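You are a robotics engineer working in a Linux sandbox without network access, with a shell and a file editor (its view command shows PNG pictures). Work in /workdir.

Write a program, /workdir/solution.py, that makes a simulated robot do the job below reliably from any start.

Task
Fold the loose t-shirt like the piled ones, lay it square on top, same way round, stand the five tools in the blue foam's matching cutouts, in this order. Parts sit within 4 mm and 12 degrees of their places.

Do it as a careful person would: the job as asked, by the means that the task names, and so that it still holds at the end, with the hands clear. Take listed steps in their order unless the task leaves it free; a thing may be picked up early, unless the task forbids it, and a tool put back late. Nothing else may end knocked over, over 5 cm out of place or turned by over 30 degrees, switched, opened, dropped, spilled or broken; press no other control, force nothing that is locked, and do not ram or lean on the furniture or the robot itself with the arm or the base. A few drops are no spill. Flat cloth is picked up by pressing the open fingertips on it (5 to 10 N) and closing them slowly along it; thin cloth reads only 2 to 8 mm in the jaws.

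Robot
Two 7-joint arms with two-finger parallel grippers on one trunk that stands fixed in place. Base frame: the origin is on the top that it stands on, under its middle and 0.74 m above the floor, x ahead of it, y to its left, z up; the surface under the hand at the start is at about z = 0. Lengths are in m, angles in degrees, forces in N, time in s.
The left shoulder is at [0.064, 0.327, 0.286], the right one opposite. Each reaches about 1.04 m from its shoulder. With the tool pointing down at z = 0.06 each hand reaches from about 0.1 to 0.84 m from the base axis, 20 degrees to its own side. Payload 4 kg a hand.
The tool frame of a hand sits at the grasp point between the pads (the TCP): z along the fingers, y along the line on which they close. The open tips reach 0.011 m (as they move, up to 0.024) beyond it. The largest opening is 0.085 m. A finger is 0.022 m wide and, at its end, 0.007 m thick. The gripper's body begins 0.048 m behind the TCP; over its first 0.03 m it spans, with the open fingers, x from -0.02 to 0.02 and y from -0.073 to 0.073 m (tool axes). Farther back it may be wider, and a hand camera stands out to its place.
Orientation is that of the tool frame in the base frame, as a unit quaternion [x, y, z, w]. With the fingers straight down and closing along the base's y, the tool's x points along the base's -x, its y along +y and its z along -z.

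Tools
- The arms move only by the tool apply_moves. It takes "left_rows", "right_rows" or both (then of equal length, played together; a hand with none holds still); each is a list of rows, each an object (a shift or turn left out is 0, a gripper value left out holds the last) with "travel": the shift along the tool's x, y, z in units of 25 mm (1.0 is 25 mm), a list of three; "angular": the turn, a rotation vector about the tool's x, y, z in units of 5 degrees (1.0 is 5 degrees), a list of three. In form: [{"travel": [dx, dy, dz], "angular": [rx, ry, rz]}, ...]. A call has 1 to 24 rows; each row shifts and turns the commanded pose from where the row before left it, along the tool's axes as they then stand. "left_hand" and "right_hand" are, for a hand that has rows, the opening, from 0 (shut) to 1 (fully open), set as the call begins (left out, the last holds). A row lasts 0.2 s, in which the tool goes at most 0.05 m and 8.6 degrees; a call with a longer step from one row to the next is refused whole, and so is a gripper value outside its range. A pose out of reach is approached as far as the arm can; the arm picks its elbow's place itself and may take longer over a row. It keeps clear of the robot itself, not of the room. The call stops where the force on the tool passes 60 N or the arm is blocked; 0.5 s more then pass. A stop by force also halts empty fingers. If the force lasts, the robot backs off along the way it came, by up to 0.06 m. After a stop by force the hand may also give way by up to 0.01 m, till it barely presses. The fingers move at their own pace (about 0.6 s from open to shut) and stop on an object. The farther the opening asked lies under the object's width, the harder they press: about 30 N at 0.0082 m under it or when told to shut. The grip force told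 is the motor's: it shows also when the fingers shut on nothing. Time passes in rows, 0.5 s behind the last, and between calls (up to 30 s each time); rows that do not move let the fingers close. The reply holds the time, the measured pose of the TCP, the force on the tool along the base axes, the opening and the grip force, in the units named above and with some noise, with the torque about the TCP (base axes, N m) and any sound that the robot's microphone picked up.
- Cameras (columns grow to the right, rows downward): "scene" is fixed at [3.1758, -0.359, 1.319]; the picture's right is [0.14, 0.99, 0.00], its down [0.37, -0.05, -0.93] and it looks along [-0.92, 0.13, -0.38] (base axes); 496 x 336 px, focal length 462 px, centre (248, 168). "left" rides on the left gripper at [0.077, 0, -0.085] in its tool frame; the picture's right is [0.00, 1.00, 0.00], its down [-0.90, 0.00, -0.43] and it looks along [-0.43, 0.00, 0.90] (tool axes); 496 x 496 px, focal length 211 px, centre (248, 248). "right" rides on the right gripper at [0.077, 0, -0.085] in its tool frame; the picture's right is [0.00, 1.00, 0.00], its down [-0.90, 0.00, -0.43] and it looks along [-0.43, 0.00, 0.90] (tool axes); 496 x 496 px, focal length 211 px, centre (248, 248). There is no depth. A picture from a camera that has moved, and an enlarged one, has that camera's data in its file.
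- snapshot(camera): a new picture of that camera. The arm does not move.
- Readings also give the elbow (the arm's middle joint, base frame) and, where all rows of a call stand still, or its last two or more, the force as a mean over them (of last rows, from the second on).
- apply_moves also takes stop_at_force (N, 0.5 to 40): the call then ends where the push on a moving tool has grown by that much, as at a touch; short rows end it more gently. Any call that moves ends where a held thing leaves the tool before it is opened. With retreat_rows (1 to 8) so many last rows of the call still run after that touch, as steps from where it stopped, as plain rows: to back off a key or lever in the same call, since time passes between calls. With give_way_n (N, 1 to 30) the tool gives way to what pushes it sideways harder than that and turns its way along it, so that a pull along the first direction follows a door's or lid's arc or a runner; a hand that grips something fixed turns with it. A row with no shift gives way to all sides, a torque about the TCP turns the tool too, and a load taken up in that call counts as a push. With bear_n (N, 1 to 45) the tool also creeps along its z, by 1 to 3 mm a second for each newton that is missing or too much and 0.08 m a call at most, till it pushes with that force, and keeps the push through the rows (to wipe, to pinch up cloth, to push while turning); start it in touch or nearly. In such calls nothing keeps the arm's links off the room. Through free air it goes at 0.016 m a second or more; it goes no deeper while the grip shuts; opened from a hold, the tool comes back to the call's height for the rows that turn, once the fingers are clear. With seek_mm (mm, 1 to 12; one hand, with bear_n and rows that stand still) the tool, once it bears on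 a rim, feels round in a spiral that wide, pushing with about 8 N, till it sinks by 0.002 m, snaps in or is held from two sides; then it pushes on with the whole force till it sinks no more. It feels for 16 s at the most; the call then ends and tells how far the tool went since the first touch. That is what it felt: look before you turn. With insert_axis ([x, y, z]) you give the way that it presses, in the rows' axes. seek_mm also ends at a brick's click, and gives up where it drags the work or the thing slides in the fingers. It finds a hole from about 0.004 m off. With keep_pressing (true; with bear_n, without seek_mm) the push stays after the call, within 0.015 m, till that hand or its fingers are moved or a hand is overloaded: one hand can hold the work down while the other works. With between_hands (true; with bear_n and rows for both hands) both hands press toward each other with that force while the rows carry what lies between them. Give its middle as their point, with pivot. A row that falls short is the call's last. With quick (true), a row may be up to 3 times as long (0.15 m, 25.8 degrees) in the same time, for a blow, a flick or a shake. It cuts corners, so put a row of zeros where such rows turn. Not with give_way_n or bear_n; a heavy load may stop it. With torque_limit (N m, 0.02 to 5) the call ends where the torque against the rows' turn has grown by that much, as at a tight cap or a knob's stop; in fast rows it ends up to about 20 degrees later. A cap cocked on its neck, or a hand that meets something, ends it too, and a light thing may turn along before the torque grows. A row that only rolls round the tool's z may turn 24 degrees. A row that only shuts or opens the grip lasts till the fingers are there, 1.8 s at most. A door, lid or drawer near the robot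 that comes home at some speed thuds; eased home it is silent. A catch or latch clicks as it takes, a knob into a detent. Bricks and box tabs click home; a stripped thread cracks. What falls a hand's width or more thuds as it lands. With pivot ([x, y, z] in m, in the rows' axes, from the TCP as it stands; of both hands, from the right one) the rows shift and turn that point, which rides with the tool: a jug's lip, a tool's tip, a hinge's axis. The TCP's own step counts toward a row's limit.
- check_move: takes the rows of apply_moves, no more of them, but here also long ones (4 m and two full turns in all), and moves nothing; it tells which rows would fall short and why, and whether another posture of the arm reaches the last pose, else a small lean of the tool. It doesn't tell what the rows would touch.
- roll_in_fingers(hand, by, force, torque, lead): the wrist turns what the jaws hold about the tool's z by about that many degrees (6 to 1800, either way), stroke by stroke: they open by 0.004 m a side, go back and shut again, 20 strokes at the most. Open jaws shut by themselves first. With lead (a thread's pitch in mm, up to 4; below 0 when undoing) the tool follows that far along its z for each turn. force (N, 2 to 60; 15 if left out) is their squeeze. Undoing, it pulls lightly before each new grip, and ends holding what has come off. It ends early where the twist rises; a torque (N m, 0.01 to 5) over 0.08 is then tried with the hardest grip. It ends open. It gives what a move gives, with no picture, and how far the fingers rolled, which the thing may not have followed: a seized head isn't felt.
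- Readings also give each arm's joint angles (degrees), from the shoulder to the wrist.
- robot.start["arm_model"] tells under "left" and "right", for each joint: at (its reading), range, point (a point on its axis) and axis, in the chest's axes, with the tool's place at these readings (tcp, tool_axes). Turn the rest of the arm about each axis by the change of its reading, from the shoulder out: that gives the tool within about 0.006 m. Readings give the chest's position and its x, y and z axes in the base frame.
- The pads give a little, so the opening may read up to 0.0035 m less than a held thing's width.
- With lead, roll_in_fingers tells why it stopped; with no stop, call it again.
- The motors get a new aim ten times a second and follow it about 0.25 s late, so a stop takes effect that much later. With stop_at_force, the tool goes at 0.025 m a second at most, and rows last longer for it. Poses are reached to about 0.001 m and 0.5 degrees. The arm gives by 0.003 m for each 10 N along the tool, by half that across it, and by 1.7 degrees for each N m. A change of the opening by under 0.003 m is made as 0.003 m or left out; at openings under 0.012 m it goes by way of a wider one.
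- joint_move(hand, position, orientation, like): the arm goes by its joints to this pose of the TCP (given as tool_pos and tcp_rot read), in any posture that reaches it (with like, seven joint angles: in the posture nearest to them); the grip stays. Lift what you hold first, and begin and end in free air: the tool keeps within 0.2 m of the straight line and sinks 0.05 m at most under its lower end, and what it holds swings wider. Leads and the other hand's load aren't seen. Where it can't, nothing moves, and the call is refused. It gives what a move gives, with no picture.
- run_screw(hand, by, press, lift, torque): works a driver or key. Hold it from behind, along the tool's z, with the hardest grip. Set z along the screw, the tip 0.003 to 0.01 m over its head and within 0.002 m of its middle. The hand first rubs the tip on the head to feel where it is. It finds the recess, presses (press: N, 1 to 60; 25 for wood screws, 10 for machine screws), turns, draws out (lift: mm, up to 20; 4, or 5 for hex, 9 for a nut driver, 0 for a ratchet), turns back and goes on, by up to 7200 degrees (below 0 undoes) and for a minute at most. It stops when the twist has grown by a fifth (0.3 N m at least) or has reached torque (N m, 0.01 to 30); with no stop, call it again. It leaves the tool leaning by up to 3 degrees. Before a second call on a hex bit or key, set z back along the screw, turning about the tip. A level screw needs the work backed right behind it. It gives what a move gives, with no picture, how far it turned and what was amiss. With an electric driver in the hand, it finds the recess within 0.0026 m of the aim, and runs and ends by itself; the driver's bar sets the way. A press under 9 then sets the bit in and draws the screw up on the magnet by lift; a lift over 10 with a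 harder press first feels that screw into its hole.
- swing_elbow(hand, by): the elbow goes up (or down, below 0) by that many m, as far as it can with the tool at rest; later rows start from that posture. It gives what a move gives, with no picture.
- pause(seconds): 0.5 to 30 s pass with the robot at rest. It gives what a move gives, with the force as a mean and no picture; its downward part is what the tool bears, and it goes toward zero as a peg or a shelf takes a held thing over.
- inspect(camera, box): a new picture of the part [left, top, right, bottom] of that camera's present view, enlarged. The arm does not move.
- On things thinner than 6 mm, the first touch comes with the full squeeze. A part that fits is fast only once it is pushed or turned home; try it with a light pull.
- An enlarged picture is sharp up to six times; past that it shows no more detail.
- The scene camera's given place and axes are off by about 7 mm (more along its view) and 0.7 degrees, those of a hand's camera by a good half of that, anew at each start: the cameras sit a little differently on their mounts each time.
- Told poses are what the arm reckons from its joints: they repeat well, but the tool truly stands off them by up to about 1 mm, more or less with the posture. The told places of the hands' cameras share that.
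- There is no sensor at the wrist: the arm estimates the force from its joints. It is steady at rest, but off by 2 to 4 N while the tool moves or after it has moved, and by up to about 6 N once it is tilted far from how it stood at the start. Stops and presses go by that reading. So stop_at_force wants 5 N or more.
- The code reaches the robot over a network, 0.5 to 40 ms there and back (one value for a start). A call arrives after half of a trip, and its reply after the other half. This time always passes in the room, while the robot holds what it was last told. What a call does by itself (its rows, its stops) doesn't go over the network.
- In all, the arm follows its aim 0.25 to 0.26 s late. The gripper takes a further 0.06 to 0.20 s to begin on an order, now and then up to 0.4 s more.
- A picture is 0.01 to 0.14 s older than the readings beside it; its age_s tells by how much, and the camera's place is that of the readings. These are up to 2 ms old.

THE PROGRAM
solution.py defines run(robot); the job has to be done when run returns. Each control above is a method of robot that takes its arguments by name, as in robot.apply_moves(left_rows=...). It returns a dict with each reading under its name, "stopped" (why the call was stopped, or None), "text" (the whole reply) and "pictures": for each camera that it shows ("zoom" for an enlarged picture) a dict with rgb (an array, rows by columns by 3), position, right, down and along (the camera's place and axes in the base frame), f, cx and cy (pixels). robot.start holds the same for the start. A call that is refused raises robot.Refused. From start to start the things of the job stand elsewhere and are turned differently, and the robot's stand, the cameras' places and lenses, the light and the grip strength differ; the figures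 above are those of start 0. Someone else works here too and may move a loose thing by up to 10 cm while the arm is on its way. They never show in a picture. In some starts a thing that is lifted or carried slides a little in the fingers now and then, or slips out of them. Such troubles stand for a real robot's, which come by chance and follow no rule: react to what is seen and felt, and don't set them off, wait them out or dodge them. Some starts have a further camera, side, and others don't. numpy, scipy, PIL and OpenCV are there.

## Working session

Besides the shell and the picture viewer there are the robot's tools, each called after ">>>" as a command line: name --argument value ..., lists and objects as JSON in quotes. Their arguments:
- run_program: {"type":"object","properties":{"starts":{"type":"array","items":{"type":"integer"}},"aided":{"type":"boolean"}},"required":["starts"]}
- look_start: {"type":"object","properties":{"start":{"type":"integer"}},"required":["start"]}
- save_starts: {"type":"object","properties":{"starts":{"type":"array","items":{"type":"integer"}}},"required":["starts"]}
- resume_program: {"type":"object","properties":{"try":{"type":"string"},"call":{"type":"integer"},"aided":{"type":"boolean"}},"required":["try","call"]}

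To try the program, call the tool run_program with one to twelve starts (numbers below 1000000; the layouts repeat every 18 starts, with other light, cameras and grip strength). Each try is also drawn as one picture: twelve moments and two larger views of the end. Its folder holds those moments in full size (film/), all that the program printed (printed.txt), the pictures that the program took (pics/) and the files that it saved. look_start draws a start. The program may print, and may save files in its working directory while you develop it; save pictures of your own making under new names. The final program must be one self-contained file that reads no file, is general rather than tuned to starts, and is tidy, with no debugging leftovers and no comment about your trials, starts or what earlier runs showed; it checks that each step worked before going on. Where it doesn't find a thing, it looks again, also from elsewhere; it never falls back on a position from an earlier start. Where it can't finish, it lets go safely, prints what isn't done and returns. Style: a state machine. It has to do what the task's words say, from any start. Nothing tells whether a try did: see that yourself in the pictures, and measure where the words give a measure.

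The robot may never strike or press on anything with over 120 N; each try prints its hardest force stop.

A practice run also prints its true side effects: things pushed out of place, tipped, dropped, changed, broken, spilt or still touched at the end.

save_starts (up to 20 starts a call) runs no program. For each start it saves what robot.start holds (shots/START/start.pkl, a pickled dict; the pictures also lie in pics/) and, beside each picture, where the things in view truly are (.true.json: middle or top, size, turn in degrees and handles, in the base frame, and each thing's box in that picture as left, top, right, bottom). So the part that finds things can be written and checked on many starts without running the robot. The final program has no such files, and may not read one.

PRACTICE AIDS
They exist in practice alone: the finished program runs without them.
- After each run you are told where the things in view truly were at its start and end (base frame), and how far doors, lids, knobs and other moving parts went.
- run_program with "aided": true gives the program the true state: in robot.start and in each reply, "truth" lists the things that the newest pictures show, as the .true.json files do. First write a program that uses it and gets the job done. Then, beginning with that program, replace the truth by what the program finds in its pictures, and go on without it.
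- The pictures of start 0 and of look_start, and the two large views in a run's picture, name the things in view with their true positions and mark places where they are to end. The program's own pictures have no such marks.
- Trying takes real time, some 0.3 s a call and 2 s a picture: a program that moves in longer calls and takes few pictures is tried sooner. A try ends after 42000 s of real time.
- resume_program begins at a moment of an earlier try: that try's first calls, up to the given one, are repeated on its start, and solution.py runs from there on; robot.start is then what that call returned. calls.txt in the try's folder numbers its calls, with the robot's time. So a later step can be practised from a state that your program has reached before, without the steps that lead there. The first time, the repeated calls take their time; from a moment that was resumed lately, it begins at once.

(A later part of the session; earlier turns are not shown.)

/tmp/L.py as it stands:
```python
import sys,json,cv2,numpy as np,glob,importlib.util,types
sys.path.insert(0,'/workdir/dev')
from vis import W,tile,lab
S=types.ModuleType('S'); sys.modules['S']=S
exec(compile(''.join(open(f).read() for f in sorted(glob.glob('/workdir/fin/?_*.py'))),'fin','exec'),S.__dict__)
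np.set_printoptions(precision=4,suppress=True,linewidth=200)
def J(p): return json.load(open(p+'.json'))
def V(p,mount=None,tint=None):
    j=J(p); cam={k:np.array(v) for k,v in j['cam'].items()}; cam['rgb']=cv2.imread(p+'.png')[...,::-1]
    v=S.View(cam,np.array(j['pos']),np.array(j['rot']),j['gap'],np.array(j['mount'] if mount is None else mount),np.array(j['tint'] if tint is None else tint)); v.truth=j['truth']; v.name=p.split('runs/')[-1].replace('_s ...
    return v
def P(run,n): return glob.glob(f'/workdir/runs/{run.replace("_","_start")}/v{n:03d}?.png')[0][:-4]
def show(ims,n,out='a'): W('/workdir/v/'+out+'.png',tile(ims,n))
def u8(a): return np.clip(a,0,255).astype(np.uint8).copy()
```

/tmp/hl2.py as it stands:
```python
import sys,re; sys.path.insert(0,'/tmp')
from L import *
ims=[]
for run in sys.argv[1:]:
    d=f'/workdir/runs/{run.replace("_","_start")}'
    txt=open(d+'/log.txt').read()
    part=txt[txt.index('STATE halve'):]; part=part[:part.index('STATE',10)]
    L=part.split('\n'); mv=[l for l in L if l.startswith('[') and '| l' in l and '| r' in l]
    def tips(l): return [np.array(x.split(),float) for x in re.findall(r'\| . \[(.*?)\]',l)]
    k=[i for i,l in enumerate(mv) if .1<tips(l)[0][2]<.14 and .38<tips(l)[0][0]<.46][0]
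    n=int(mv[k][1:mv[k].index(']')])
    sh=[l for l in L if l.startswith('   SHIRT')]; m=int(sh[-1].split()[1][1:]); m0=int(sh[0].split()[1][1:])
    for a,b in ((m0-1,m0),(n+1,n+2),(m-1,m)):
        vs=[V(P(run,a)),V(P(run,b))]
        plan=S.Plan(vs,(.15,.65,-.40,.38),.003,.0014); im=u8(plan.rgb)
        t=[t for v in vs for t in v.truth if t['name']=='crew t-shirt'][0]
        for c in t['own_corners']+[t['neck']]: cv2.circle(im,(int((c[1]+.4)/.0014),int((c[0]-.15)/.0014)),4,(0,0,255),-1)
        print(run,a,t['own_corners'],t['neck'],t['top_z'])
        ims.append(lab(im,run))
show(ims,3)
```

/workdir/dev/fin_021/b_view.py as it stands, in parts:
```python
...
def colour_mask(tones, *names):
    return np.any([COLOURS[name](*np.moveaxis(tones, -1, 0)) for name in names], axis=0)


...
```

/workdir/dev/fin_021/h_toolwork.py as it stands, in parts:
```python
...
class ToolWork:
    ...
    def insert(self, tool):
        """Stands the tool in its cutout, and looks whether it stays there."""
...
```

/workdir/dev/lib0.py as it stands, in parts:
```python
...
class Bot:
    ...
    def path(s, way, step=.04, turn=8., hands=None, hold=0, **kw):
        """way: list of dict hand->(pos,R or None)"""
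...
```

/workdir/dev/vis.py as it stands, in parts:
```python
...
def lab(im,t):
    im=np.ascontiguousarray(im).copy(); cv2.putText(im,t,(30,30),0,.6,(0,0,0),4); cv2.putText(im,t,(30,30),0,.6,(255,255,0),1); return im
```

```bash
cd /workdir; sed -i "s/txt.rindex('STATE halve')/txt.index('STATE halve')/" /tmp/hl.py /tmp/hl2.py; python3 /tmp/hl.py 022; python3 /tmp/hl2.py 022_2008 022_2016 022_2000 022_2009 022_3
```

```text
022_13    hem seen [0.291 0.285 0.287] true [0.315, 0.341] end 0.268 0.262 collar 0.198 end-collar 0.067 len 0.365 fold 0.563 gaps ['4.5', 'f12.8', '3.2', 'f42.1']
022_14    hem seen [0.298 0.273 0.28 ] true [0.339, 0.328] end 0.276 0.255 collar 0.197 end-collar 0.068 len 0.367 fold 0.564 gaps ['4.0', 'f10.9', '3.6', 'f14.3']
022_2000  hem seen [0.29  0.283 0.295] true [0.336, 0.334] end 0.266 0.272 collar 0.202 end-collar 0.067 len 0.370 fold 0.572 gaps ['3.6', 'f32.9', '3.6', 'f32.4']
022_2003  hem seen [0.289 0.28  0.289] true [0.331, 0.328] end 0.264 0.266 collar 0.199 end-collar 0.066 len 0.371 fold 0.570 gaps ['3.4', 'f38.8', '3.4', 'f39.0']
022_2008  hem seen [0.287 0.271 0.289] true [0.332, 0.346] end 0.263 0.265 collar 0.203 end-collar 0.061 len 0.335 fold 0.538 gaps ['4.0', 'f21.1', '5.0', 'f2.9']
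022_2009  hem seen [0.276 0.271 0.28 ] true [0.32, 0.293] end 0.252 0.256 collar 0.187 end-collar 0.067 len 0.380 fold 0.567 gaps ['3.2', 'f40.7', '3.5', 'f13.4']
022_2010  hem seen [0.286 0.28  0.294] true [0.369, 0.318] end 0.261 0.272 collar 0.201 end-collar 0.065 len 0.367 fold 0.568 gaps ['3.5', 'f40.1', '3.5', 'f14.1']
022_2014  hem seen [0.287 0.284 0.295] true [0.355, 0.297] end 0.262 0.272 collar 0.204 end-collar 0.063 len 0.369 fold 0.573 gaps ['3.7', 'f30.8', '4.1', 'f10.0']
022_2015  hem seen [0.285 0.278 0.285] true [0.323, 0.331] end 0.261 0.261 collar 0.195 end-collar 0.065 len 0.373 fold 0.568 gaps ['3.9', 'f22.5', '4.4', 'f6.0']
022_2016  hem seen [0.298 0.296 0.299] true [0.345, 0.309] end 0.274 0.276 collar 0.217 end-collar 0.058 len 0.307 fold 0.524 gaps ['2.4', 'f24.9', '3.6', 'f24.8']
022_3     hem seen [0.317 0.298 0.287] true [0.316, 0.326] end 0.289 0.267 collar 0.218 end-collar 0.060 len 0.354 fold 0.572 gaps ['2.0', 'f34.3', '4.0', 'f7.9']
022_2008 181 [[0.57, -0.224, 0.016], [0.565, 0.241, 0.042], [0.446, 0.255, 0.002], [0.446, -0.223, 0.001]] [0.288, 0.028, 0.002] 0.06
022_2008 201 [[0.332, -0.201, 0.002], [0.346, 0.149, 0.001], [0.479, 0.177, 0.013], [0.471, -0.212, 0.005]] [0.377, -0.016, 0.103] 0.141
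022_2008 212 [[0.298, -0.199, 0.001], [0.324, 0.14, 0.002], [0.416, 0.17, 0.01], [0.394, -0.213, 0.008]] [0.224, -0.017, 0.002] 0.044
022_2016 185 [[0.571, -0.21, 0.031], [0.559, 0.242, 0.029], [0.454, 0.265, 0.001], [0.432, -0.214, 0.001]] [0.282, 0.045, 0.002] 0.064
022_2016 205 [[0.345, -0.25, 0.001], [0.309, 0.185, 0.009], [0.457, 0.191, 0.003], [0.49, -0.221, 0.008]] [0.372, -0.02, 0.093] 0.143
022_2016 216 [[0.325, -0.25, 0.002], [0.288, 0.179, 0.001], [0.411, 0.176, 0.001], [0.423, -0.21, 0.005]] [0.244, -0.022, 0.002] 0.038
022_2000 186 [[0.573, -0.206, 0.032], [0.565, 0.233, 0.031], [0.443, 0.252, 0.005], [0.433, -0.217, 0.001]] [0.278, 0.031, 0.002] 0.068
022_2000 204 [[0.336, -0.206, 0.002], [0.334, 0.184, 0.001], [0.481, 0.169, 0.019], [0.483, -0.196, 0.022]] [0.374, -0.016, 0.1] 0.141
022_2000 215 [[0.303, -0.21, 0.002], [0.308, 0.185, 0.002], [0.414, 0.166, 0.013], [0.419, -0.197, 0.019]] [0.221, -0.02, 0.002] 0.034
022_2009 202 [[0.572, -0.192, 0.019], [0.558, 0.241, 0.034], [0.436, 0.254, 0.001], [0.431, -0.226, 0.001]] [0.28, 0.03, 0.002] 0.063
022_2009 222 [[0.32, -0.247, 0.002], [0.293, 0.203, 0.002], [0.474, 0.164, 0.006], [0.508, -0.191, 0.018]] [0.373, -0.008, 0.109] 0.143
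022_2009 233 [[0.311, -0.253, 0.002], [0.266, 0.202, 0.002], [0.405, 0.161, 0.005], [0.407, -0.184, 0.006]] [0.207, -0.008, 0.002] 0.034
022_3 183 [[0.577, -0.204, 0.022], [0.551, 0.229, 0.03], [0.442, 0.243, 0.001], [0.44, -0.239, 0.001]] [0.284, 0.008, 0.002] 0.067
022_3 203 [[0.316, -0.245, 0.002], [0.326, 0.187, 0.013], [0.514, 0.225, 0.016], [0.484, -0.236, 0.015]] [0.374, -0.02, 0.095] 0.142
022_3 214 [[0.274, -0.244, 0.002], [0.305, 0.188, 0.002], [0.426, 0.227, 0.001], [0.415, -0.24, 0.008]] [0.249, -0.018, 0.003] 0.045
```

View /workdir/v/a.png

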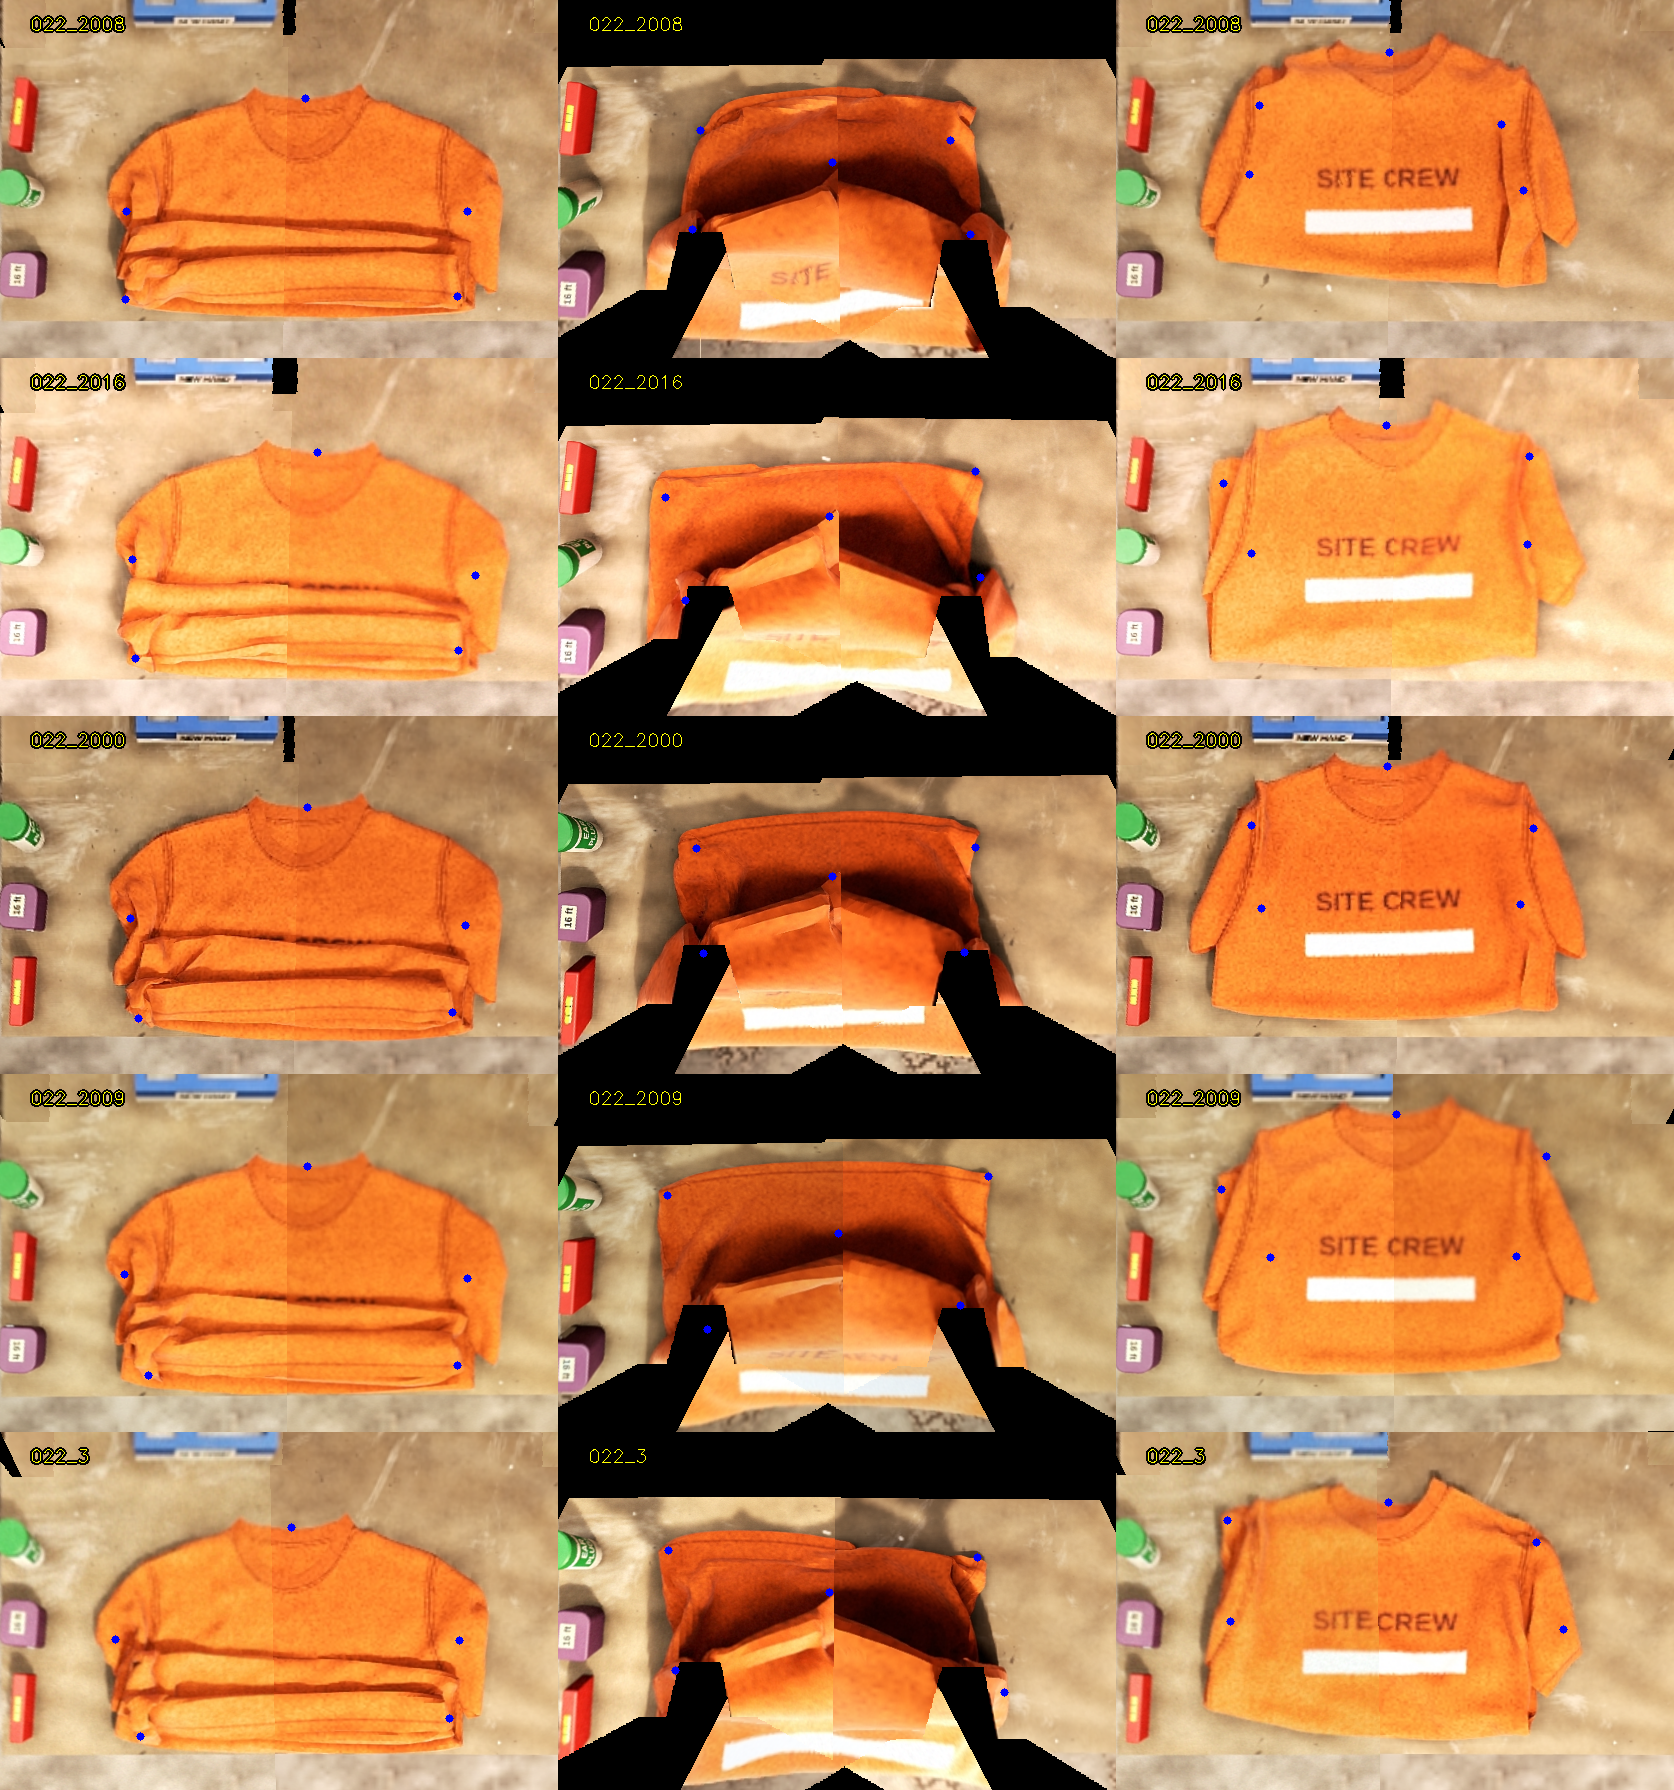

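```bash
cd /workdir; for s in 2000 2016 2009 14; do tail -3 runs/022_start$s/log.txt | grep -o "real=[0-9]*" | tail -1; done; for s in 2008 2016 3 2000 2009 2010 13 14 2003 2014 2015; do n=$(grep -B1 -m1 "T hang" runs/022_start$s/log.txt | head -1 | sed 's/\[\([0-9]*\)\].*/\1/'); echo -n "$s: "; grep -E "^($((n-1))|$n|$((n+1))|$((n+2))) " runs/022_start$s/calls.txt | cut -d' ' -f2 | tr '\n' ' '; echo; done; python3 - <<'EOF'
import sys; sys.path.insert(0,'/tmp')
from L import *
ims=[]
for run,n in (('022_2004',64),('022_2004',62),('022_2016',216),('022_2016',205)):
    v=V(P(run,n)); print(run,n,J(P(run,n))['tint'])
    a=cv2.resize(u8(v.rgb),(496,496)); m=np.zeros(v.rgb.shape,np.uint8)
    for c,col in (('table',(90,90,90)),('white',(255,255,255)),('cloth',(255,120,0)),('red',(255,0,0)),('yellow',(255,255,0))): m[S.colour_mask(v.tones,c)]=col
    ims.append((lab(a,f'{run} {n}'),cv2.resize(m,(496,496))))
show([a for a,b in ims]+[b for a,b in ims],4)
EOF
```

```text
real=7456
real=4833
real=7219
real=7797
2008: 306.7 311.1 311.1 316.0 
2016: 311.1 315.5 315.5 320.5 
3: 304.6 309.1 309.1 314.0 
2000: 306.6 311.1 311.1 316.0 
2009: 323.1 327.5 327.6 332.5 
2010: 347.5 351.9 351.9 356.9 
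13: 297.7 302.1 302.1 307.7 
14: 296.1 300.5 300.5 305.4 
2003: 322.1 326.5 326.5 332.1 
2014: 304.9 309.4 309.4 314.5 
2015: 344.2 348.6 348.6 354.2 
022_2004 64 [0.16179949045181274, -0.3164549767971039, 251.953125]
022_2004 62 [0.16179949045181274, -0.3164549767971039, 251.953125]
022_2016 216 [0.21018008887767792, -0.285712331533432, 231.921875]
022_2016 205 [0.21018008887767792, -0.285712331533432, 231.921875]
```

View /workdir/v/a.png

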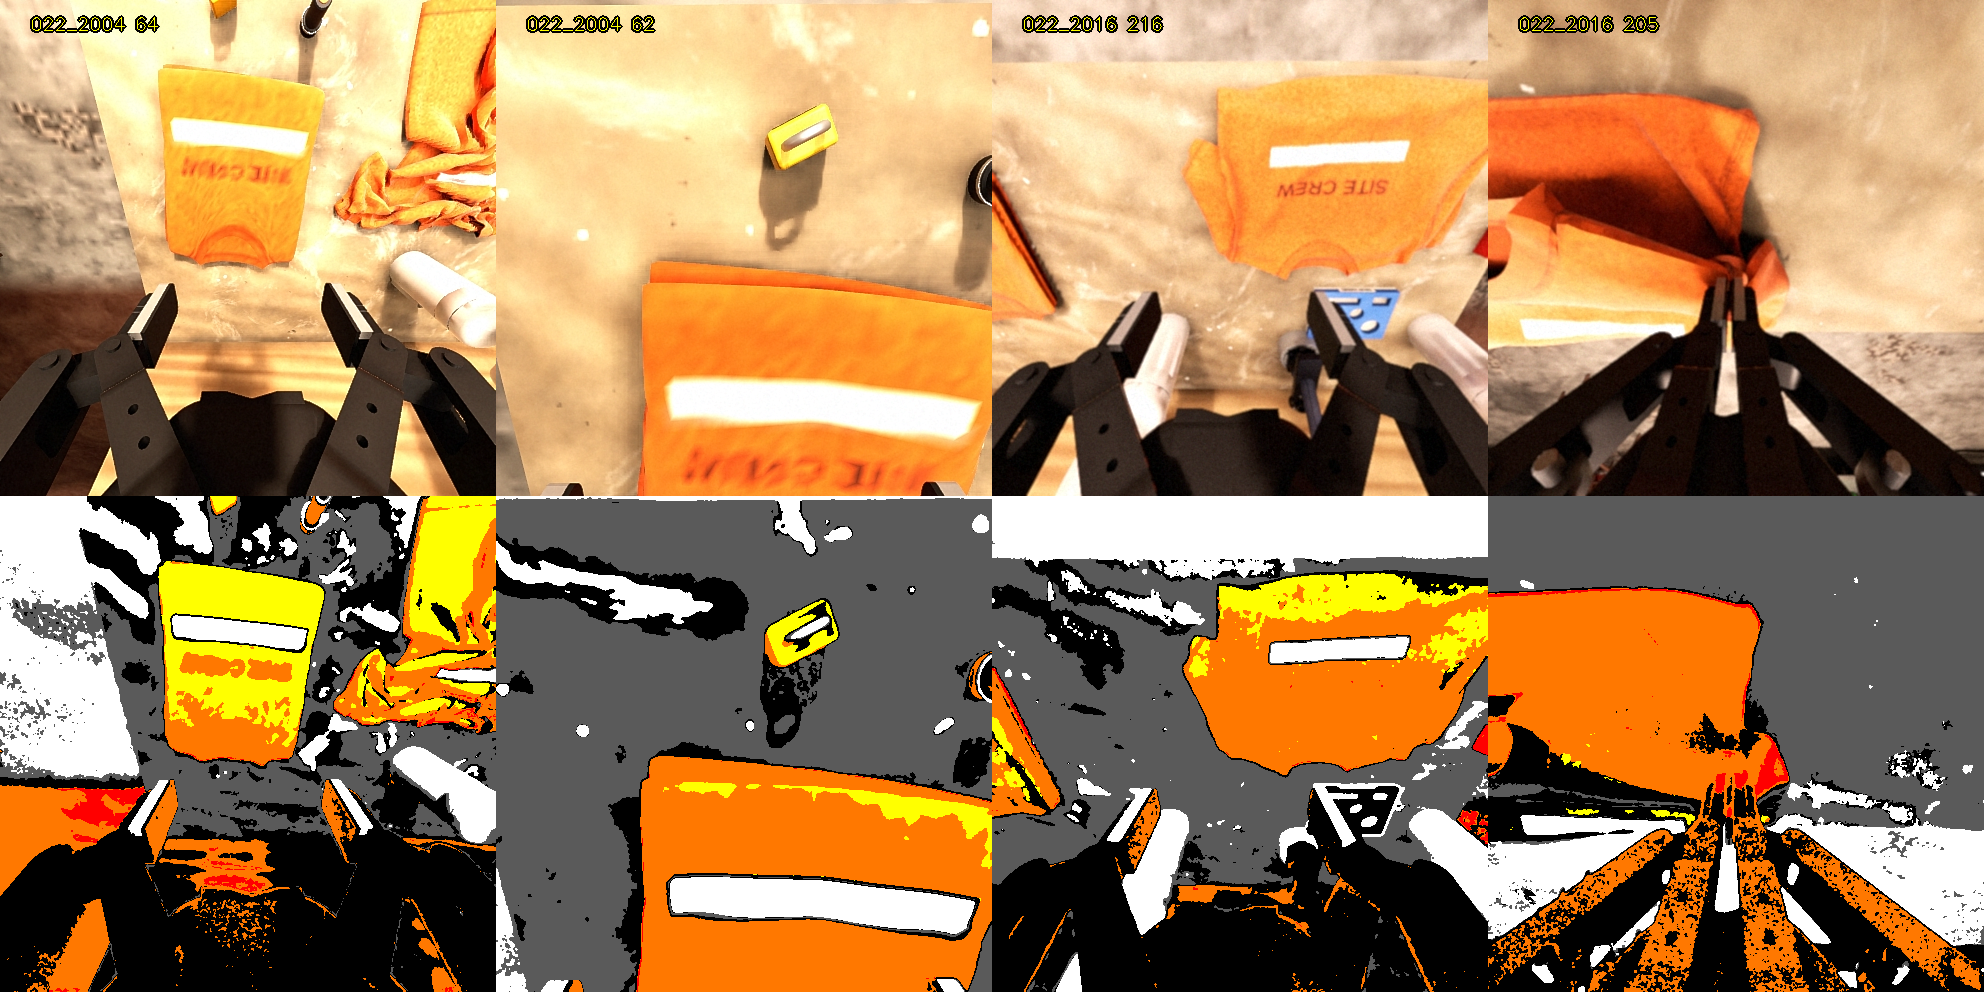

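>>> save_starts --starts '[2004,2016,3000,3001,3002,3003,3004,3005,3006,3007,3008,3009,3010,3011,3012,3013,3014,3015,3016,3017]'

```text
shots/2004: start.pkl, pics/000_scene.true.json, pics/000_right.true.json, pics/000_left.true.json
shots/2016: start.pkl, pics/000_scene.true.json, pics/000_right.true.json, pics/000_left.true.json
shots/3000: start.pkl, pics/000_scene.true.json, pics/000_right.true.json, pics/000_left.true.json
shots/3001: start.pkl, pics/000_scene.true.json, pics/000_right.true.json, pics/000_left.true.json
shots/3002: start.pkl, pics/000_scene.true.json, pics/000_right.true.json, pics/000_left.true.json
shots/3003: start.pkl, pics/000_scene.true.json, pics/000_right.true.json, pics/000_left.true.json
shots/3004: start.pkl, pics/000_scene.true.json, pics/000_right.true.json, pics/000_left.true.json
shots/3005: start.pkl, pics/000_scene.true.json, pics/000_right.true.json, pics/000_left.true.json
shots/3006: start.pkl, pics/000_scene.true.json, pics/000_right.true.json, pics/000_left.true.json
shots/3007: start.pkl, pics/000_scene.true.json, pics/000_right.true.json, pics/000_left.true.json
shots/3008: start.pkl, pics/000_scene.true.json, pics/000_right.true.json, pics/000_left.true.json
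shots/3009: start.pkl, pics/000_scene.true.json, pics/000_right.true.json, pics/000_left.true.json, pics/000_side.true.json
shots/3010: start.pkl, pics/000_scene.true.json, pics/000_right.true.json, pics/000_left.true.json
shots/3011: start.pkl, pics/000_scene.true.json, pics/000_right.true.json, pics/000_left.true.json, pics/000_side.true.json
shots/3012: start.pkl, pics/000_scene.true.json, pics/000_right.true.json, pics/000_left.true.json, pics/000_side.true.json
shots/3013: start.pkl, pics/000_scene.true.json, pics/000_right.true.json, pics/000_left.true.json
shots/3014: start.pkl, pics/000_scene.true.json, pics/000_right.true.json, pics/000_left.true.json, pics/000_side.true.json
shots/3015: start.pkl, pics/000_scene.true.json, pics/000_right.true.json, pics/000_left.true.json
shots/3016: start.pkl, pics/000_scene.true.json, pics/000_right.true.json, pics/000_left.true.json
shots/3017: start.pkl, pics/000_scene.true.json, pics/000_right.true.json, pics/000_left.true.json
```

>>> save_starts --starts '[3018,3019,3020,3021,3022,3023,3024,3025,3026,3027,3028,3029,3030,3031,3032,3033,3034,3035,3036,3037]'

```text
shots/3018: start.pkl, pics/000_scene.true.json, pics/000_right.true.json, pics/000_left.true.json, pics/000_side.true.json
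shots/3019: start.pkl, pics/000_scene.true.json, pics/000_right.true.json, pics/000_left.true.json
shots/3020: start.pkl, pics/000_scene.true.json, pics/000_right.true.json, pics/000_left.true.json
shots/3021: start.pkl, pics/000_scene.true.json, pics/000_right.true.json, pics/000_left.true.json
shots/3022: start.pkl, pics/000_scene.true.json, pics/000_right.true.json, pics/000_left.true.json
shots/3023: start.pkl, pics/000_scene.true.json, pics/000_right.true.json, pics/000_left.true.json
shots/3024: start.pkl, pics/000_scene.true.json, pics/000_right.true.json, pics/000_left.true.json
shots/3025: start.pkl, pics/000_scene.true.json, pics/000_right.true.json, pics/000_left.true.json
shots/3026: start.pkl, pics/000_scene.true.json, pics/000_right.true.json, pics/000_left.true.json
shots/3027: start.pkl, pics/000_scene.true.json, pics/000_right.true.json, pics/000_left.true.json, pics/000_side.true.json
shots/3028: start.pkl, pics/000_scene.true.json, pics/000_right.true.json, pics/000_left.true.json
shots/3029: start.pkl, pics/000_scene.true.json, pics/000_right.true.json, pics/000_left.true.json
shots/3030: start.pkl, pics/000_scene.true.json, pics/000_right.true.json, pics/000_left.true.json
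shots/3031: start.pkl, pics/000_scene.true.json, pics/000_right.true.json, pics/000_left.true.json
shots/3032: start.pkl, pics/000_scene.true.json, pics/000_right.true.json, pics/000_left.true.json
shots/3033: start.pkl, pics/000_scene.true.json, pics/000_right.true.json, pics/000_left.true.json
shots/3034: start.pkl, pics/000_scene.true.json, pics/000_right.true.json, pics/000_left.true.json
shots/3035: start.pkl, pics/000_scene.true.json, pics/000_right.true.json, pics/000_left.true.json, pics/000_side.true.json
shots/3036: start.pkl, pics/000_scene.true.json, pics/000_right.true.json, pics/000_left.true.json
shots/3037: start.pkl, pics/000_scene.true.json, pics/000_right.true.json, pics/000_left.true.json
```

>>> save_starts --starts '[3038,3039,3040,3041,3042,3043,3044,3045,3046,3047,3048,3049,3050,3051,3052,3053,3054,3055,3056,3057]'

```text
shots/3038: start.pkl, pics/000_scene.true.json, pics/000_right.true.json, pics/000_left.true.json, pics/000_side.true.json
shots/3039: start.pkl, pics/000_scene.true.json, pics/000_right.true.json, pics/000_left.true.json, pics/000_side.true.json
shots/3040: start.pkl, pics/000_scene.true.json, pics/000_right.true.json, pics/000_left.true.json, pics/000_side.true.json
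shots/3041: start.pkl, pics/000_scene.true.json, pics/000_right.true.json, pics/000_left.true.json
shots/3042: start.pkl, pics/000_scene.true.json, pics/000_right.true.json, pics/000_left.true.json, pics/000_side.true.json
shots/3043: start.pkl, pics/000_scene.true.json, pics/000_right.true.json, pics/000_left.true.json
shots/3044: start.pkl, pics/000_scene.true.json, pics/000_right.true.json, pics/000_left.true.json
shots/3045: start.pkl, pics/000_scene.true.json, pics/000_right.true.json, pics/000_left.true.json
shots/3046: start.pkl, pics/000_scene.true.json, pics/000_right.true.json, pics/000_left.true.json, pics/000_side.true.json
shots/3047: start.pkl, pics/000_scene.true.json, pics/000_right.true.json, pics/000_left.true.json
shots/3048: start.pkl, pics/000_scene.true.json, pics/000_right.true.json, pics/000_left.true.json
shots/3049: start.pkl, pics/000_scene.true.json, pics/000_right.true.json, pics/000_left.true.json, pics/000_side.true.json
shots/3050: start.pkl, pics/000_scene.true.json, pics/000_right.true.json, pics/000_left.true.json
shots/3051: start.pkl, pics/000_scene.true.json, pics/000_right.true.json, pics/000_left.true.json, pics/000_side.true.json
shots/3052: start.pkl, pics/000_scene.true.json, pics/000_right.true.json, pics/000_left.true.json
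shots/3053: start.pkl, pics/000_scene.true.json, pics/000_right.true.json, pics/000_left.true.json
shots/3054: start.pkl, pics/000_scene.true.json, pics/000_right.true.json, pics/000_left.true.json
shots/3055: start.pkl, pics/000_scene.true.json, pics/000_right.true.json, pics/000_left.true.json
shots/3056: start.pkl, pics/000_scene.true.json, pics/000_right.true.json, pics/000_left.true.json, pics/000_side.true.json
shots/3057: start.pkl, pics/000_scene.true.json, pics/000_right.true.json, pics/000_left.true.json
```

```bash
cd /workdir; ls shots | wc -l; ls shots/0 shots/0/pics; df -h /workdir | tail -1; cat dev/mk2.py
```

```text
98
shots/0:
pics
start.pkl

shots/0/pics:
000_left.json
000_left.png
000_left.true.json
000_right.json
000_right.png
000_right.true.json
000_scene.json
000_scene.png
000_scene.true.json
/dev/vda        252G   18G   65G  22% /
import sys,pickle,glob,numpy as np
src=''.join(open(f).read() for f in sorted(glob.glob('/workdir/fin/?_*.py')))
if len(sys.argv)>1:
    K={}
    for f in glob.glob('/workdir/shots/*/start.pkl'):
        d=pickle.load(open(f,'rb')); K[tuple(float(x) for x in np.round(d['left_tool_pos'],3))]=int(f.split('/')[-2])
    src+=''.join(open('/workdir/dev/'+f).read()+'\n' for f in sys.argv[1:])+'KEYS='+repr(K)+'\n'
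open('/workdir/solution.py','w').write(src); compile(src,'s','exec')
```

```bash
cd /workdir; ls; wc -l fin/*; ls runs | tail -20; cat fin/a_base.py fin/b_view.py
```

```text
dev
fin
pics
runs
shots
solution.py
start0
v
   89 fin/a_base.py
  228 fin/b_view.py
  191 fin/c_tools.py
  113 fin/d_cloth.py
  210 fin/e_motion.py
  152 fin/f_scene.py
  131 fin/g_push.py
  341 fin/h_toolwork.py
  194 fin/i_fold.py
  131 fin/j_job.py
 1780 total
021_start1018
021_start1020
021_start1024
021_start15
021_start4
021_start7
021_start8
021_start9
022_start13
022_start14
022_start2000
022_start2003
022_start2004
022_start2008
022_start2009
022_start2010
022_start2014
022_start2015
022_start2016
022_start3
"""Fold the loose t-shirt onto its pile, then stand the five tools in the foam's cutouts.

The shirt is folded in the air, in three two-handed drapes: by the hem to spread its shoulders,
by the shoulders to halve it, and by one side edge to fold the sides under while it goes down on
the pile. That needs a clear table and the pile within reach of both hands, so tools, foam and
pile are moved first, and foam and pile are put back afterwards. Everything is found with the
hand cameras. Lengths are in m and angles in degrees; the class Job holds the state machine.
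"""
from contextlib import suppress
from dataclasses import dataclass, replace

import cv2
import numpy as np
from scipy.ndimage import distance_transform_edt, map_coordinates
from scipy.optimize import least_squares, minimize
from scipy.spatial.transform import Rotation

HANDS = ('left', 'right')
SIDE = {'left': 1, 'right': -1}
X, Y, Z = np.eye(3)
TABLE = (-0.17, 0.60, -0.40, 1.00)      # regions are (x from, x to, y from, y to)


class Setback(Exception):
    """A step did not work as it should."""


# ---------------------------------------------------------------------------------- geometry

def vec(x, y, z=0.0):
    return np.array([x, y, z], float)


def at_height(point, z):
    return vec(point[0], point[1], z)


def heading(angle):
    return vec(np.cos(np.radians(angle)), np.sin(np.radians(angle)))


def angle_of(v):
    return np.degrees(np.arctan2(v[1], v[0]))


def apart(a, b):
    """Distance on the table."""
    return np.hypot(a[0] - b[0], a[1] - b[1])


def wrap(angle, period=360):
    return (angle + period / 2) % period - period / 2


def turn(rotation_vector):
    return Rotation.from_rotvec(rotation_vector, degrees=True).as_matrix()


def turn_between(a, b):
    """The rotation vector from axes a to axes b, in a's axes."""
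    return Rotation.from_matrix(a.T @ b).as_rotvec(degrees=True)


def around(point, half):
    return point[0] - half, point[0] + half, point[1] - half, point[1] + half


def inside(point, region, margin=0.0):
    x, y = point[..., 0], point[..., 1]
    return ((x > region[0] + margin) & (x < region[1] - margin)
            & (y > region[2] + margin) & (y < region[3] - margin))


def block(xs, ys, zs):
    return np.array([[x, y, z] for x in xs for y in ys for z in zs])


def prism(length, width, corner, low, high):
    """Corners of an upright prism with rounded edges; a cylinder if corner is half the width."""
    rim = np.array([heading(a)[:2] for a in np.arange(7.5, 360, 15)])
    rim = np.sign(rim) * (np.array([length, width]) / 2 - corner) + rim * corner
    return np.array([[x, y, z] for x, y in rim for z in (low, high)])


def fingertip_reach(gap):
    """How far the fingertips reach beyond the TCP at this opening."""
    return np.sqrt(0.05706 ** 2 - (gap / 2 - 0.005) ** 2) - 0.032


# ---------------------------------------------------------------------------------- pictures

# Tests on r = log(red / green) and b = log(blue / green), which are 0 on the table,
# and on the brightness v, which is 1 there.
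COLOURS = {
    'cloth': lambda r, b, v: (r - b / 2 > 0.3) & (r + b / 5 > 0) & (r > 0.08) & (b < 0.02),
    'orange': lambda r, b, v: (b < -0.13) & (r > -0.2) & (v > 0.4),
    'red': lambda r, b, v: (r > 0.3) & (b > -0.32) & (b < 0.3) & (v > 0.4),
    'purple': lambda r, b, v: (r > 0.04) & (b > 0.27) & (r + b > 0.45),
    'green': lambda r, b, v: (r < -0.3) & (b < 0.22),
    'yellow': lambda r, b, v: (b < -0.36) & (r < np.maximum(-b / 5, -b / 2 - 0.2)) & (r > -0.35) & (v > 0.3),
    'blue': lambda r, b, v: (r < -0.25) & (b > 0.35),
    'dark': lambda r, b, v: (v < 0.33 + 1.2 * np.clip(b, 0, 0.18)) & (r < 0.5) & (r > -0.3),
    'black': lambda r, b, v: COLOURS['dark'](r, b, v) & ((b > 0.04) | (v < 0.2)),
    'white': lambda r, b, v: (b > 0.09) & (b < 0.5) & (abs(r + 0.1) < 0.18) & (v > 0.45),
    'table': lambda r, b, v: (abs(r) < 0.1) & (abs(b) < 0.1) & (v > 0.4) & (v < 1.15),
}


def colour_mask(tones, *names):
    return np.any([COLOURS[name](*np.moveaxis(tones, -1, 0)) for name in names], axis=0)


def chroma(rgb):
    return np.log((rgb[..., ::2] + 8) / (rgb[..., 1:2] + 8))


def closed(mask, size):
    disc = cv2.getStructuringElement(cv2.MORPH_ELLIPSE, (int(size) | 1,) * 2)
    return cv2.morphologyEx(mask.astype(np.uint8), cv2.MORPH_CLOSE, disc) > 0


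def opened(mask, size):
    return ~closed(~mask, size)


def outlines(mask):
    """Outer contours of a mask's patches, the largest first."""
    found = cv2.findContours(mask.astype(np.uint8), cv2.RETR_EXTERNAL, cv2.CHAIN_APPROX_NONE)[0]
    return sorted(found, key=cv2.contourArea, reverse=True)


def paint_hull(canvas, pixels, value):
    hull = cv2.convexHull(np.round(np.clip(pixels, -2e4, 2e4) * 16).astype(np.int32))
    cv2.fillConvexPoly(canvas, hull, value, cv2.LINE_8, 4)


class View:
    """A hand camera's picture, placed in the base frame."""

    def __init__(self, picture, tcp, axes, gap, mount, tint):
        self.rgb = np.asarray(picture['rgb'], np.float32)
        self.focal = picture['f']
        self.middle = np.array([picture['cx'], picture['cy']]) - 0.5
        told = np.array([picture['right'], picture['down'], picture['along']]).T
        self.told = np.array(picture['position']), Rotation.from_matrix(told).as_matrix()
        self.remount(mount)
        self.clear = self.past_the_hand(tcp, axes, gap)
        self.retint(tint)

    def remount(self, mount):
        """Corrects the told place by a shift and a turn in the camera's own axes."""
        position, axes = self.told
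        self.position, self.axes = position + axes @ mount[:3], axes @ turn(mount[3:])

    def retint(self, tint):
        smooth = cv2.GaussianBlur(self.rgb, (0, 0), 0.5 + self.focal / 1000)
        self.tones = np.dstack([chroma(smooth) - tint[:2], smooth.max(axis=2) / tint[2]]).astype(np.float32)

    def past_the_hand(self, tcp, axes, gap):
        """The pixels that the hand itself doesn't hide."""
        half, tip = gap / 2, fingertip_reach(gap)
        pad = block((-0.013, 0.013), (half - 0.002, half + 0.012), (tip + 0.002, -0.04))
        links = np.vstack([block((0.0, 0.017), (half, half + 0.022), (tip - 0.045,)),
                           block((0.0, 0.02), (0.005, 0.075), (-0.064, -0.085))])
        palm = block((-0.03, 0.02), (-0.05, 0.05), (-0.052, -0.085))
        canvas = np.ones(self.rgb.shape[:2], np.uint8)
        for part in (pad, links, pad * (1, -1, 1), links * (1, -1, 1), palm):
            paint_hull(canvas, self.pixels(tcp + part @ axes.T), 0)
        return canvas > 0

    def pixels(self, points):
        local = (points - self.position) @ self.axes
        return self.middle + self.focal * local[..., :2] / np.maximum(local[..., 2:], 1e-3)

    def points(self, pixels, z):
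        """Where the pixels' rays come down to the height z."""
        flat = (np.asarray(pixels, float) - self.middle) / self.focal
        rays = np.concatenate([flat, np.ones_like(flat[..., :1])], axis=-1) @ self.axes.T
        return self.position + rays * (z - self.position[2]) / np.minimum(rays[..., 2:], -1e-3)


class Plan:
    """A level plane as seen from above, put together from views. Rows run along x, columns along y."""

    def __init__(self, views, region, z, cell=0.001):
        self.origin, self.cell = vec(region[0], region[2], z), cell
        x, y = np.meshgrid(np.arange(*region[:2], cell), np.arange(*region[2:], cell), indexing='ij')
        self.grid = np.dstack([x, y, np.full_like(x, z)])
        self.rgb, self.tones = np.zeros((2,) + self.grid.shape, np.float32)
        nearest = np.full(x.shape, np.inf)
        for view in views:
            pixels = view.pixels(self.grid).astype(np.float32)
            distance = np.linalg.norm(self.grid - view.position, axis=2)
            shown = cv2.remap(view.clear.astype(np.uint8), pixels, None, cv2.INTER_NEAREST) > 0
            better = shown & (distance < nearest)
            nearest[better] = distance[better]
            for mine, its in ((self.rgb, view.rgb), (self.tones, view.tones)):
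                mine[better] = cv2.remap(its, pixels, None, cv2.INTER_LINEAR, None, cv2.BORDER_REPLICATE)[better]
        self.seen = np.isfinite(nearest)

    def mask(self, *colours):
        return colour_mask(self.tones, *colours) & self.seen

    def points(self, contour):
        columns, rows = np.reshape(contour, (-1, 2)).T
        return self.origin + self.cell * np.column_stack([rows, columns, np.zeros(len(rows))])

    def filled(self, contour):
        return cv2.drawContours(np.zeros(self.seen.shape, np.uint8), [contour], -1, 1, -1) > 0


def table_tint(view):
    """The table's colour and brightness in this camera, from a view that shows mostly table."""
    plan = Plan([view], TABLE, 0.0, 0.004)
    rgb = plan.rgb[plan.seen & (plan.rgb.min(axis=2) > 50)]
    tones = np.column_stack([chroma(rgb), rgb.max(axis=1)])
    return np.median(tones[(abs(tones[:, :2] - (0.15, -0.25)) < 0.25).all(axis=1)], axis=0)


@dataclass
class Patch:
    """A rectangle on the table; yaw is the heading of its long side."""
    centre: np.ndarray
    yaw: float
    length: float
    width: float
    corner: float = 0.0

    def local(self, points):
        return ((points - self.centre) @ turn(Z * self.yaw))[..., :2]

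    def distance(self, points):
        beyond = abs(self.local(points)) - (self.length / 2, self.width / 2) + self.corner
        return np.maximum(np.linalg.norm(np.maximum(beyond, 0), axis=-1) - self.corner, 0)


def patch_of(points, trim=0.0):
    """The rectangle round an outline; trim leaves out that percentage of it on each side."""
    def spans(yaw):
        return np.percentile((points @ turn(Z * yaw))[:, :2], (trim, 100 - trim), axis=0)

    rough = cv2.minAreaRect(np.float32(points[:, :2] * 1000))[2]
    yaw = min(rough + np.arange(-8, 8.1, 0.25), key=lambda a: np.prod(np.ptp(spans(a), axis=0)))
    size = np.ptp(spans(yaw), axis=0)
    centre = turn(Z * yaw) @ vec(*spans(yaw).mean(axis=0))
    return Patch(centre, wrap(yaw + 90 * (size[1] > size[0]), 180), size.max(), size.min())


# -------------------------------------------------------------------------------------- foam

FOAM_SIZE, FOAM_TOP, FOAM_FLOOR = (0.19, 0.144), 0.022, 0.008


@dataclass
class Foam:
    outline: Patch
    cutouts: dict       # a Patch for each tool

    @property
    def whole(self):
        return np.allclose((self.outline.length, self.outline.width), FOAM_SIZE, atol=0.007)

    def has_moved(self, view):
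        """Whether a later view, in which a held tool may hide some of it, shows it elsewhere."""
        plan = Plan([view], around(self.outline.centre, 0.24), FOAM_TOP)
        rays = plan.grid - view.position
        on_table = view.position + rays * view.position[2] / -rays[..., 2:]
        way_down = [self.outline.distance(plan.grid + share * (on_table - plan.grid)) for share in (0, 0.5, 1)]
        astray = plan.mask('blue') & (np.min(way_down, axis=0) > 0.003) & inside(on_table, TABLE)
        return opened(astray, 3).sum() * plan.cell ** 2 > 0.0002


def find_foam(view):
    rough = Plan([view], TABLE, FOAM_TOP, 0.003)
    patches = outlines(closed(rough.mask('blue'), 3))
    if not patches or cv2.contourArea(patches[0]) * rough.cell ** 2 < 0.006:
        return None
    patch = patch_of(rough.points(patches[0]))
    plan = Plan([view], around(patch.centre, 0.14), FOAM_TOP, 0.0004)
    blue = plan.mask('blue') & (patch.distance(plan.grid) < 0.01)
    blueness, light = plan.rgb[..., 2] - plan.rgb[..., 0], plan.rgb[..., 1]
    sure = opened(blue & (light > 0.6 * np.median(light[blue])), 13).astype(np.float32)
    top = blue
    for value in (blueness, light):     # the walls are blue too, but darker than the top near them
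        usual = cv2.blur(value * sure, (41, 41)) / (cv2.blur(sure, (41, 41)) + 1e-6)
        top = top & (value > 0.72 * usual)
    whole = plan.filled(cv2.convexHull(np.vstack(outlines(opened(top, 7)))))
    foam = Foam(patch_of(plan.points(outlines(whole)[0]), 6), {})
    for contour in outlines(opened(whole & ~top, 9)):
        hole = patch_of(plan.points(contour), 4)
        for tool in TOOLS:
            play = np.array([hole.length, hole.width]) - tool.size[:2]
            if (play > -0.001).all() and (play < 0.008).all():
                if tool.round:
                    hole.centre = at_height(plan.grid[plan.filled(contour)].mean(axis=0), 0)
                foam.cutouts[tool.name] = hole
    return foam


def fit_mount(views, foams):
    """The camera's error on its mount that makes all views agree about the cutouts, and what is left."""
    if min(len(foam.cutouts) for foam in foams) < 3:
        raise Setback('too few cutouts seen')
    pixels = {tool.name: [(view, view.pixels(at_height(foam.cutouts[tool.name].centre, FOAM_TOP)))
                          for view, foam in zip(views, foams) if tool.name in foam.cutouts] for tool in TOOLS}
    usual = np.array([0.004] * 3 + [0.4] * 3)

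    def misfit(mount):
        for view in views:
            view.remount(mount)
        places = [np.array([view.points(pixel, FOAM_TOP) for view, pixel in seen]) for seen in pixels.values() if seen]
        return np.append(np.vstack([place - place.mean(axis=0) for place in places]), 0.0003 * mount / usual)

    fit = least_squares(misfit, np.zeros(6), x_scale=usual)
    return fit.x, abs(misfit(fit.x)[:-6]).max()
```

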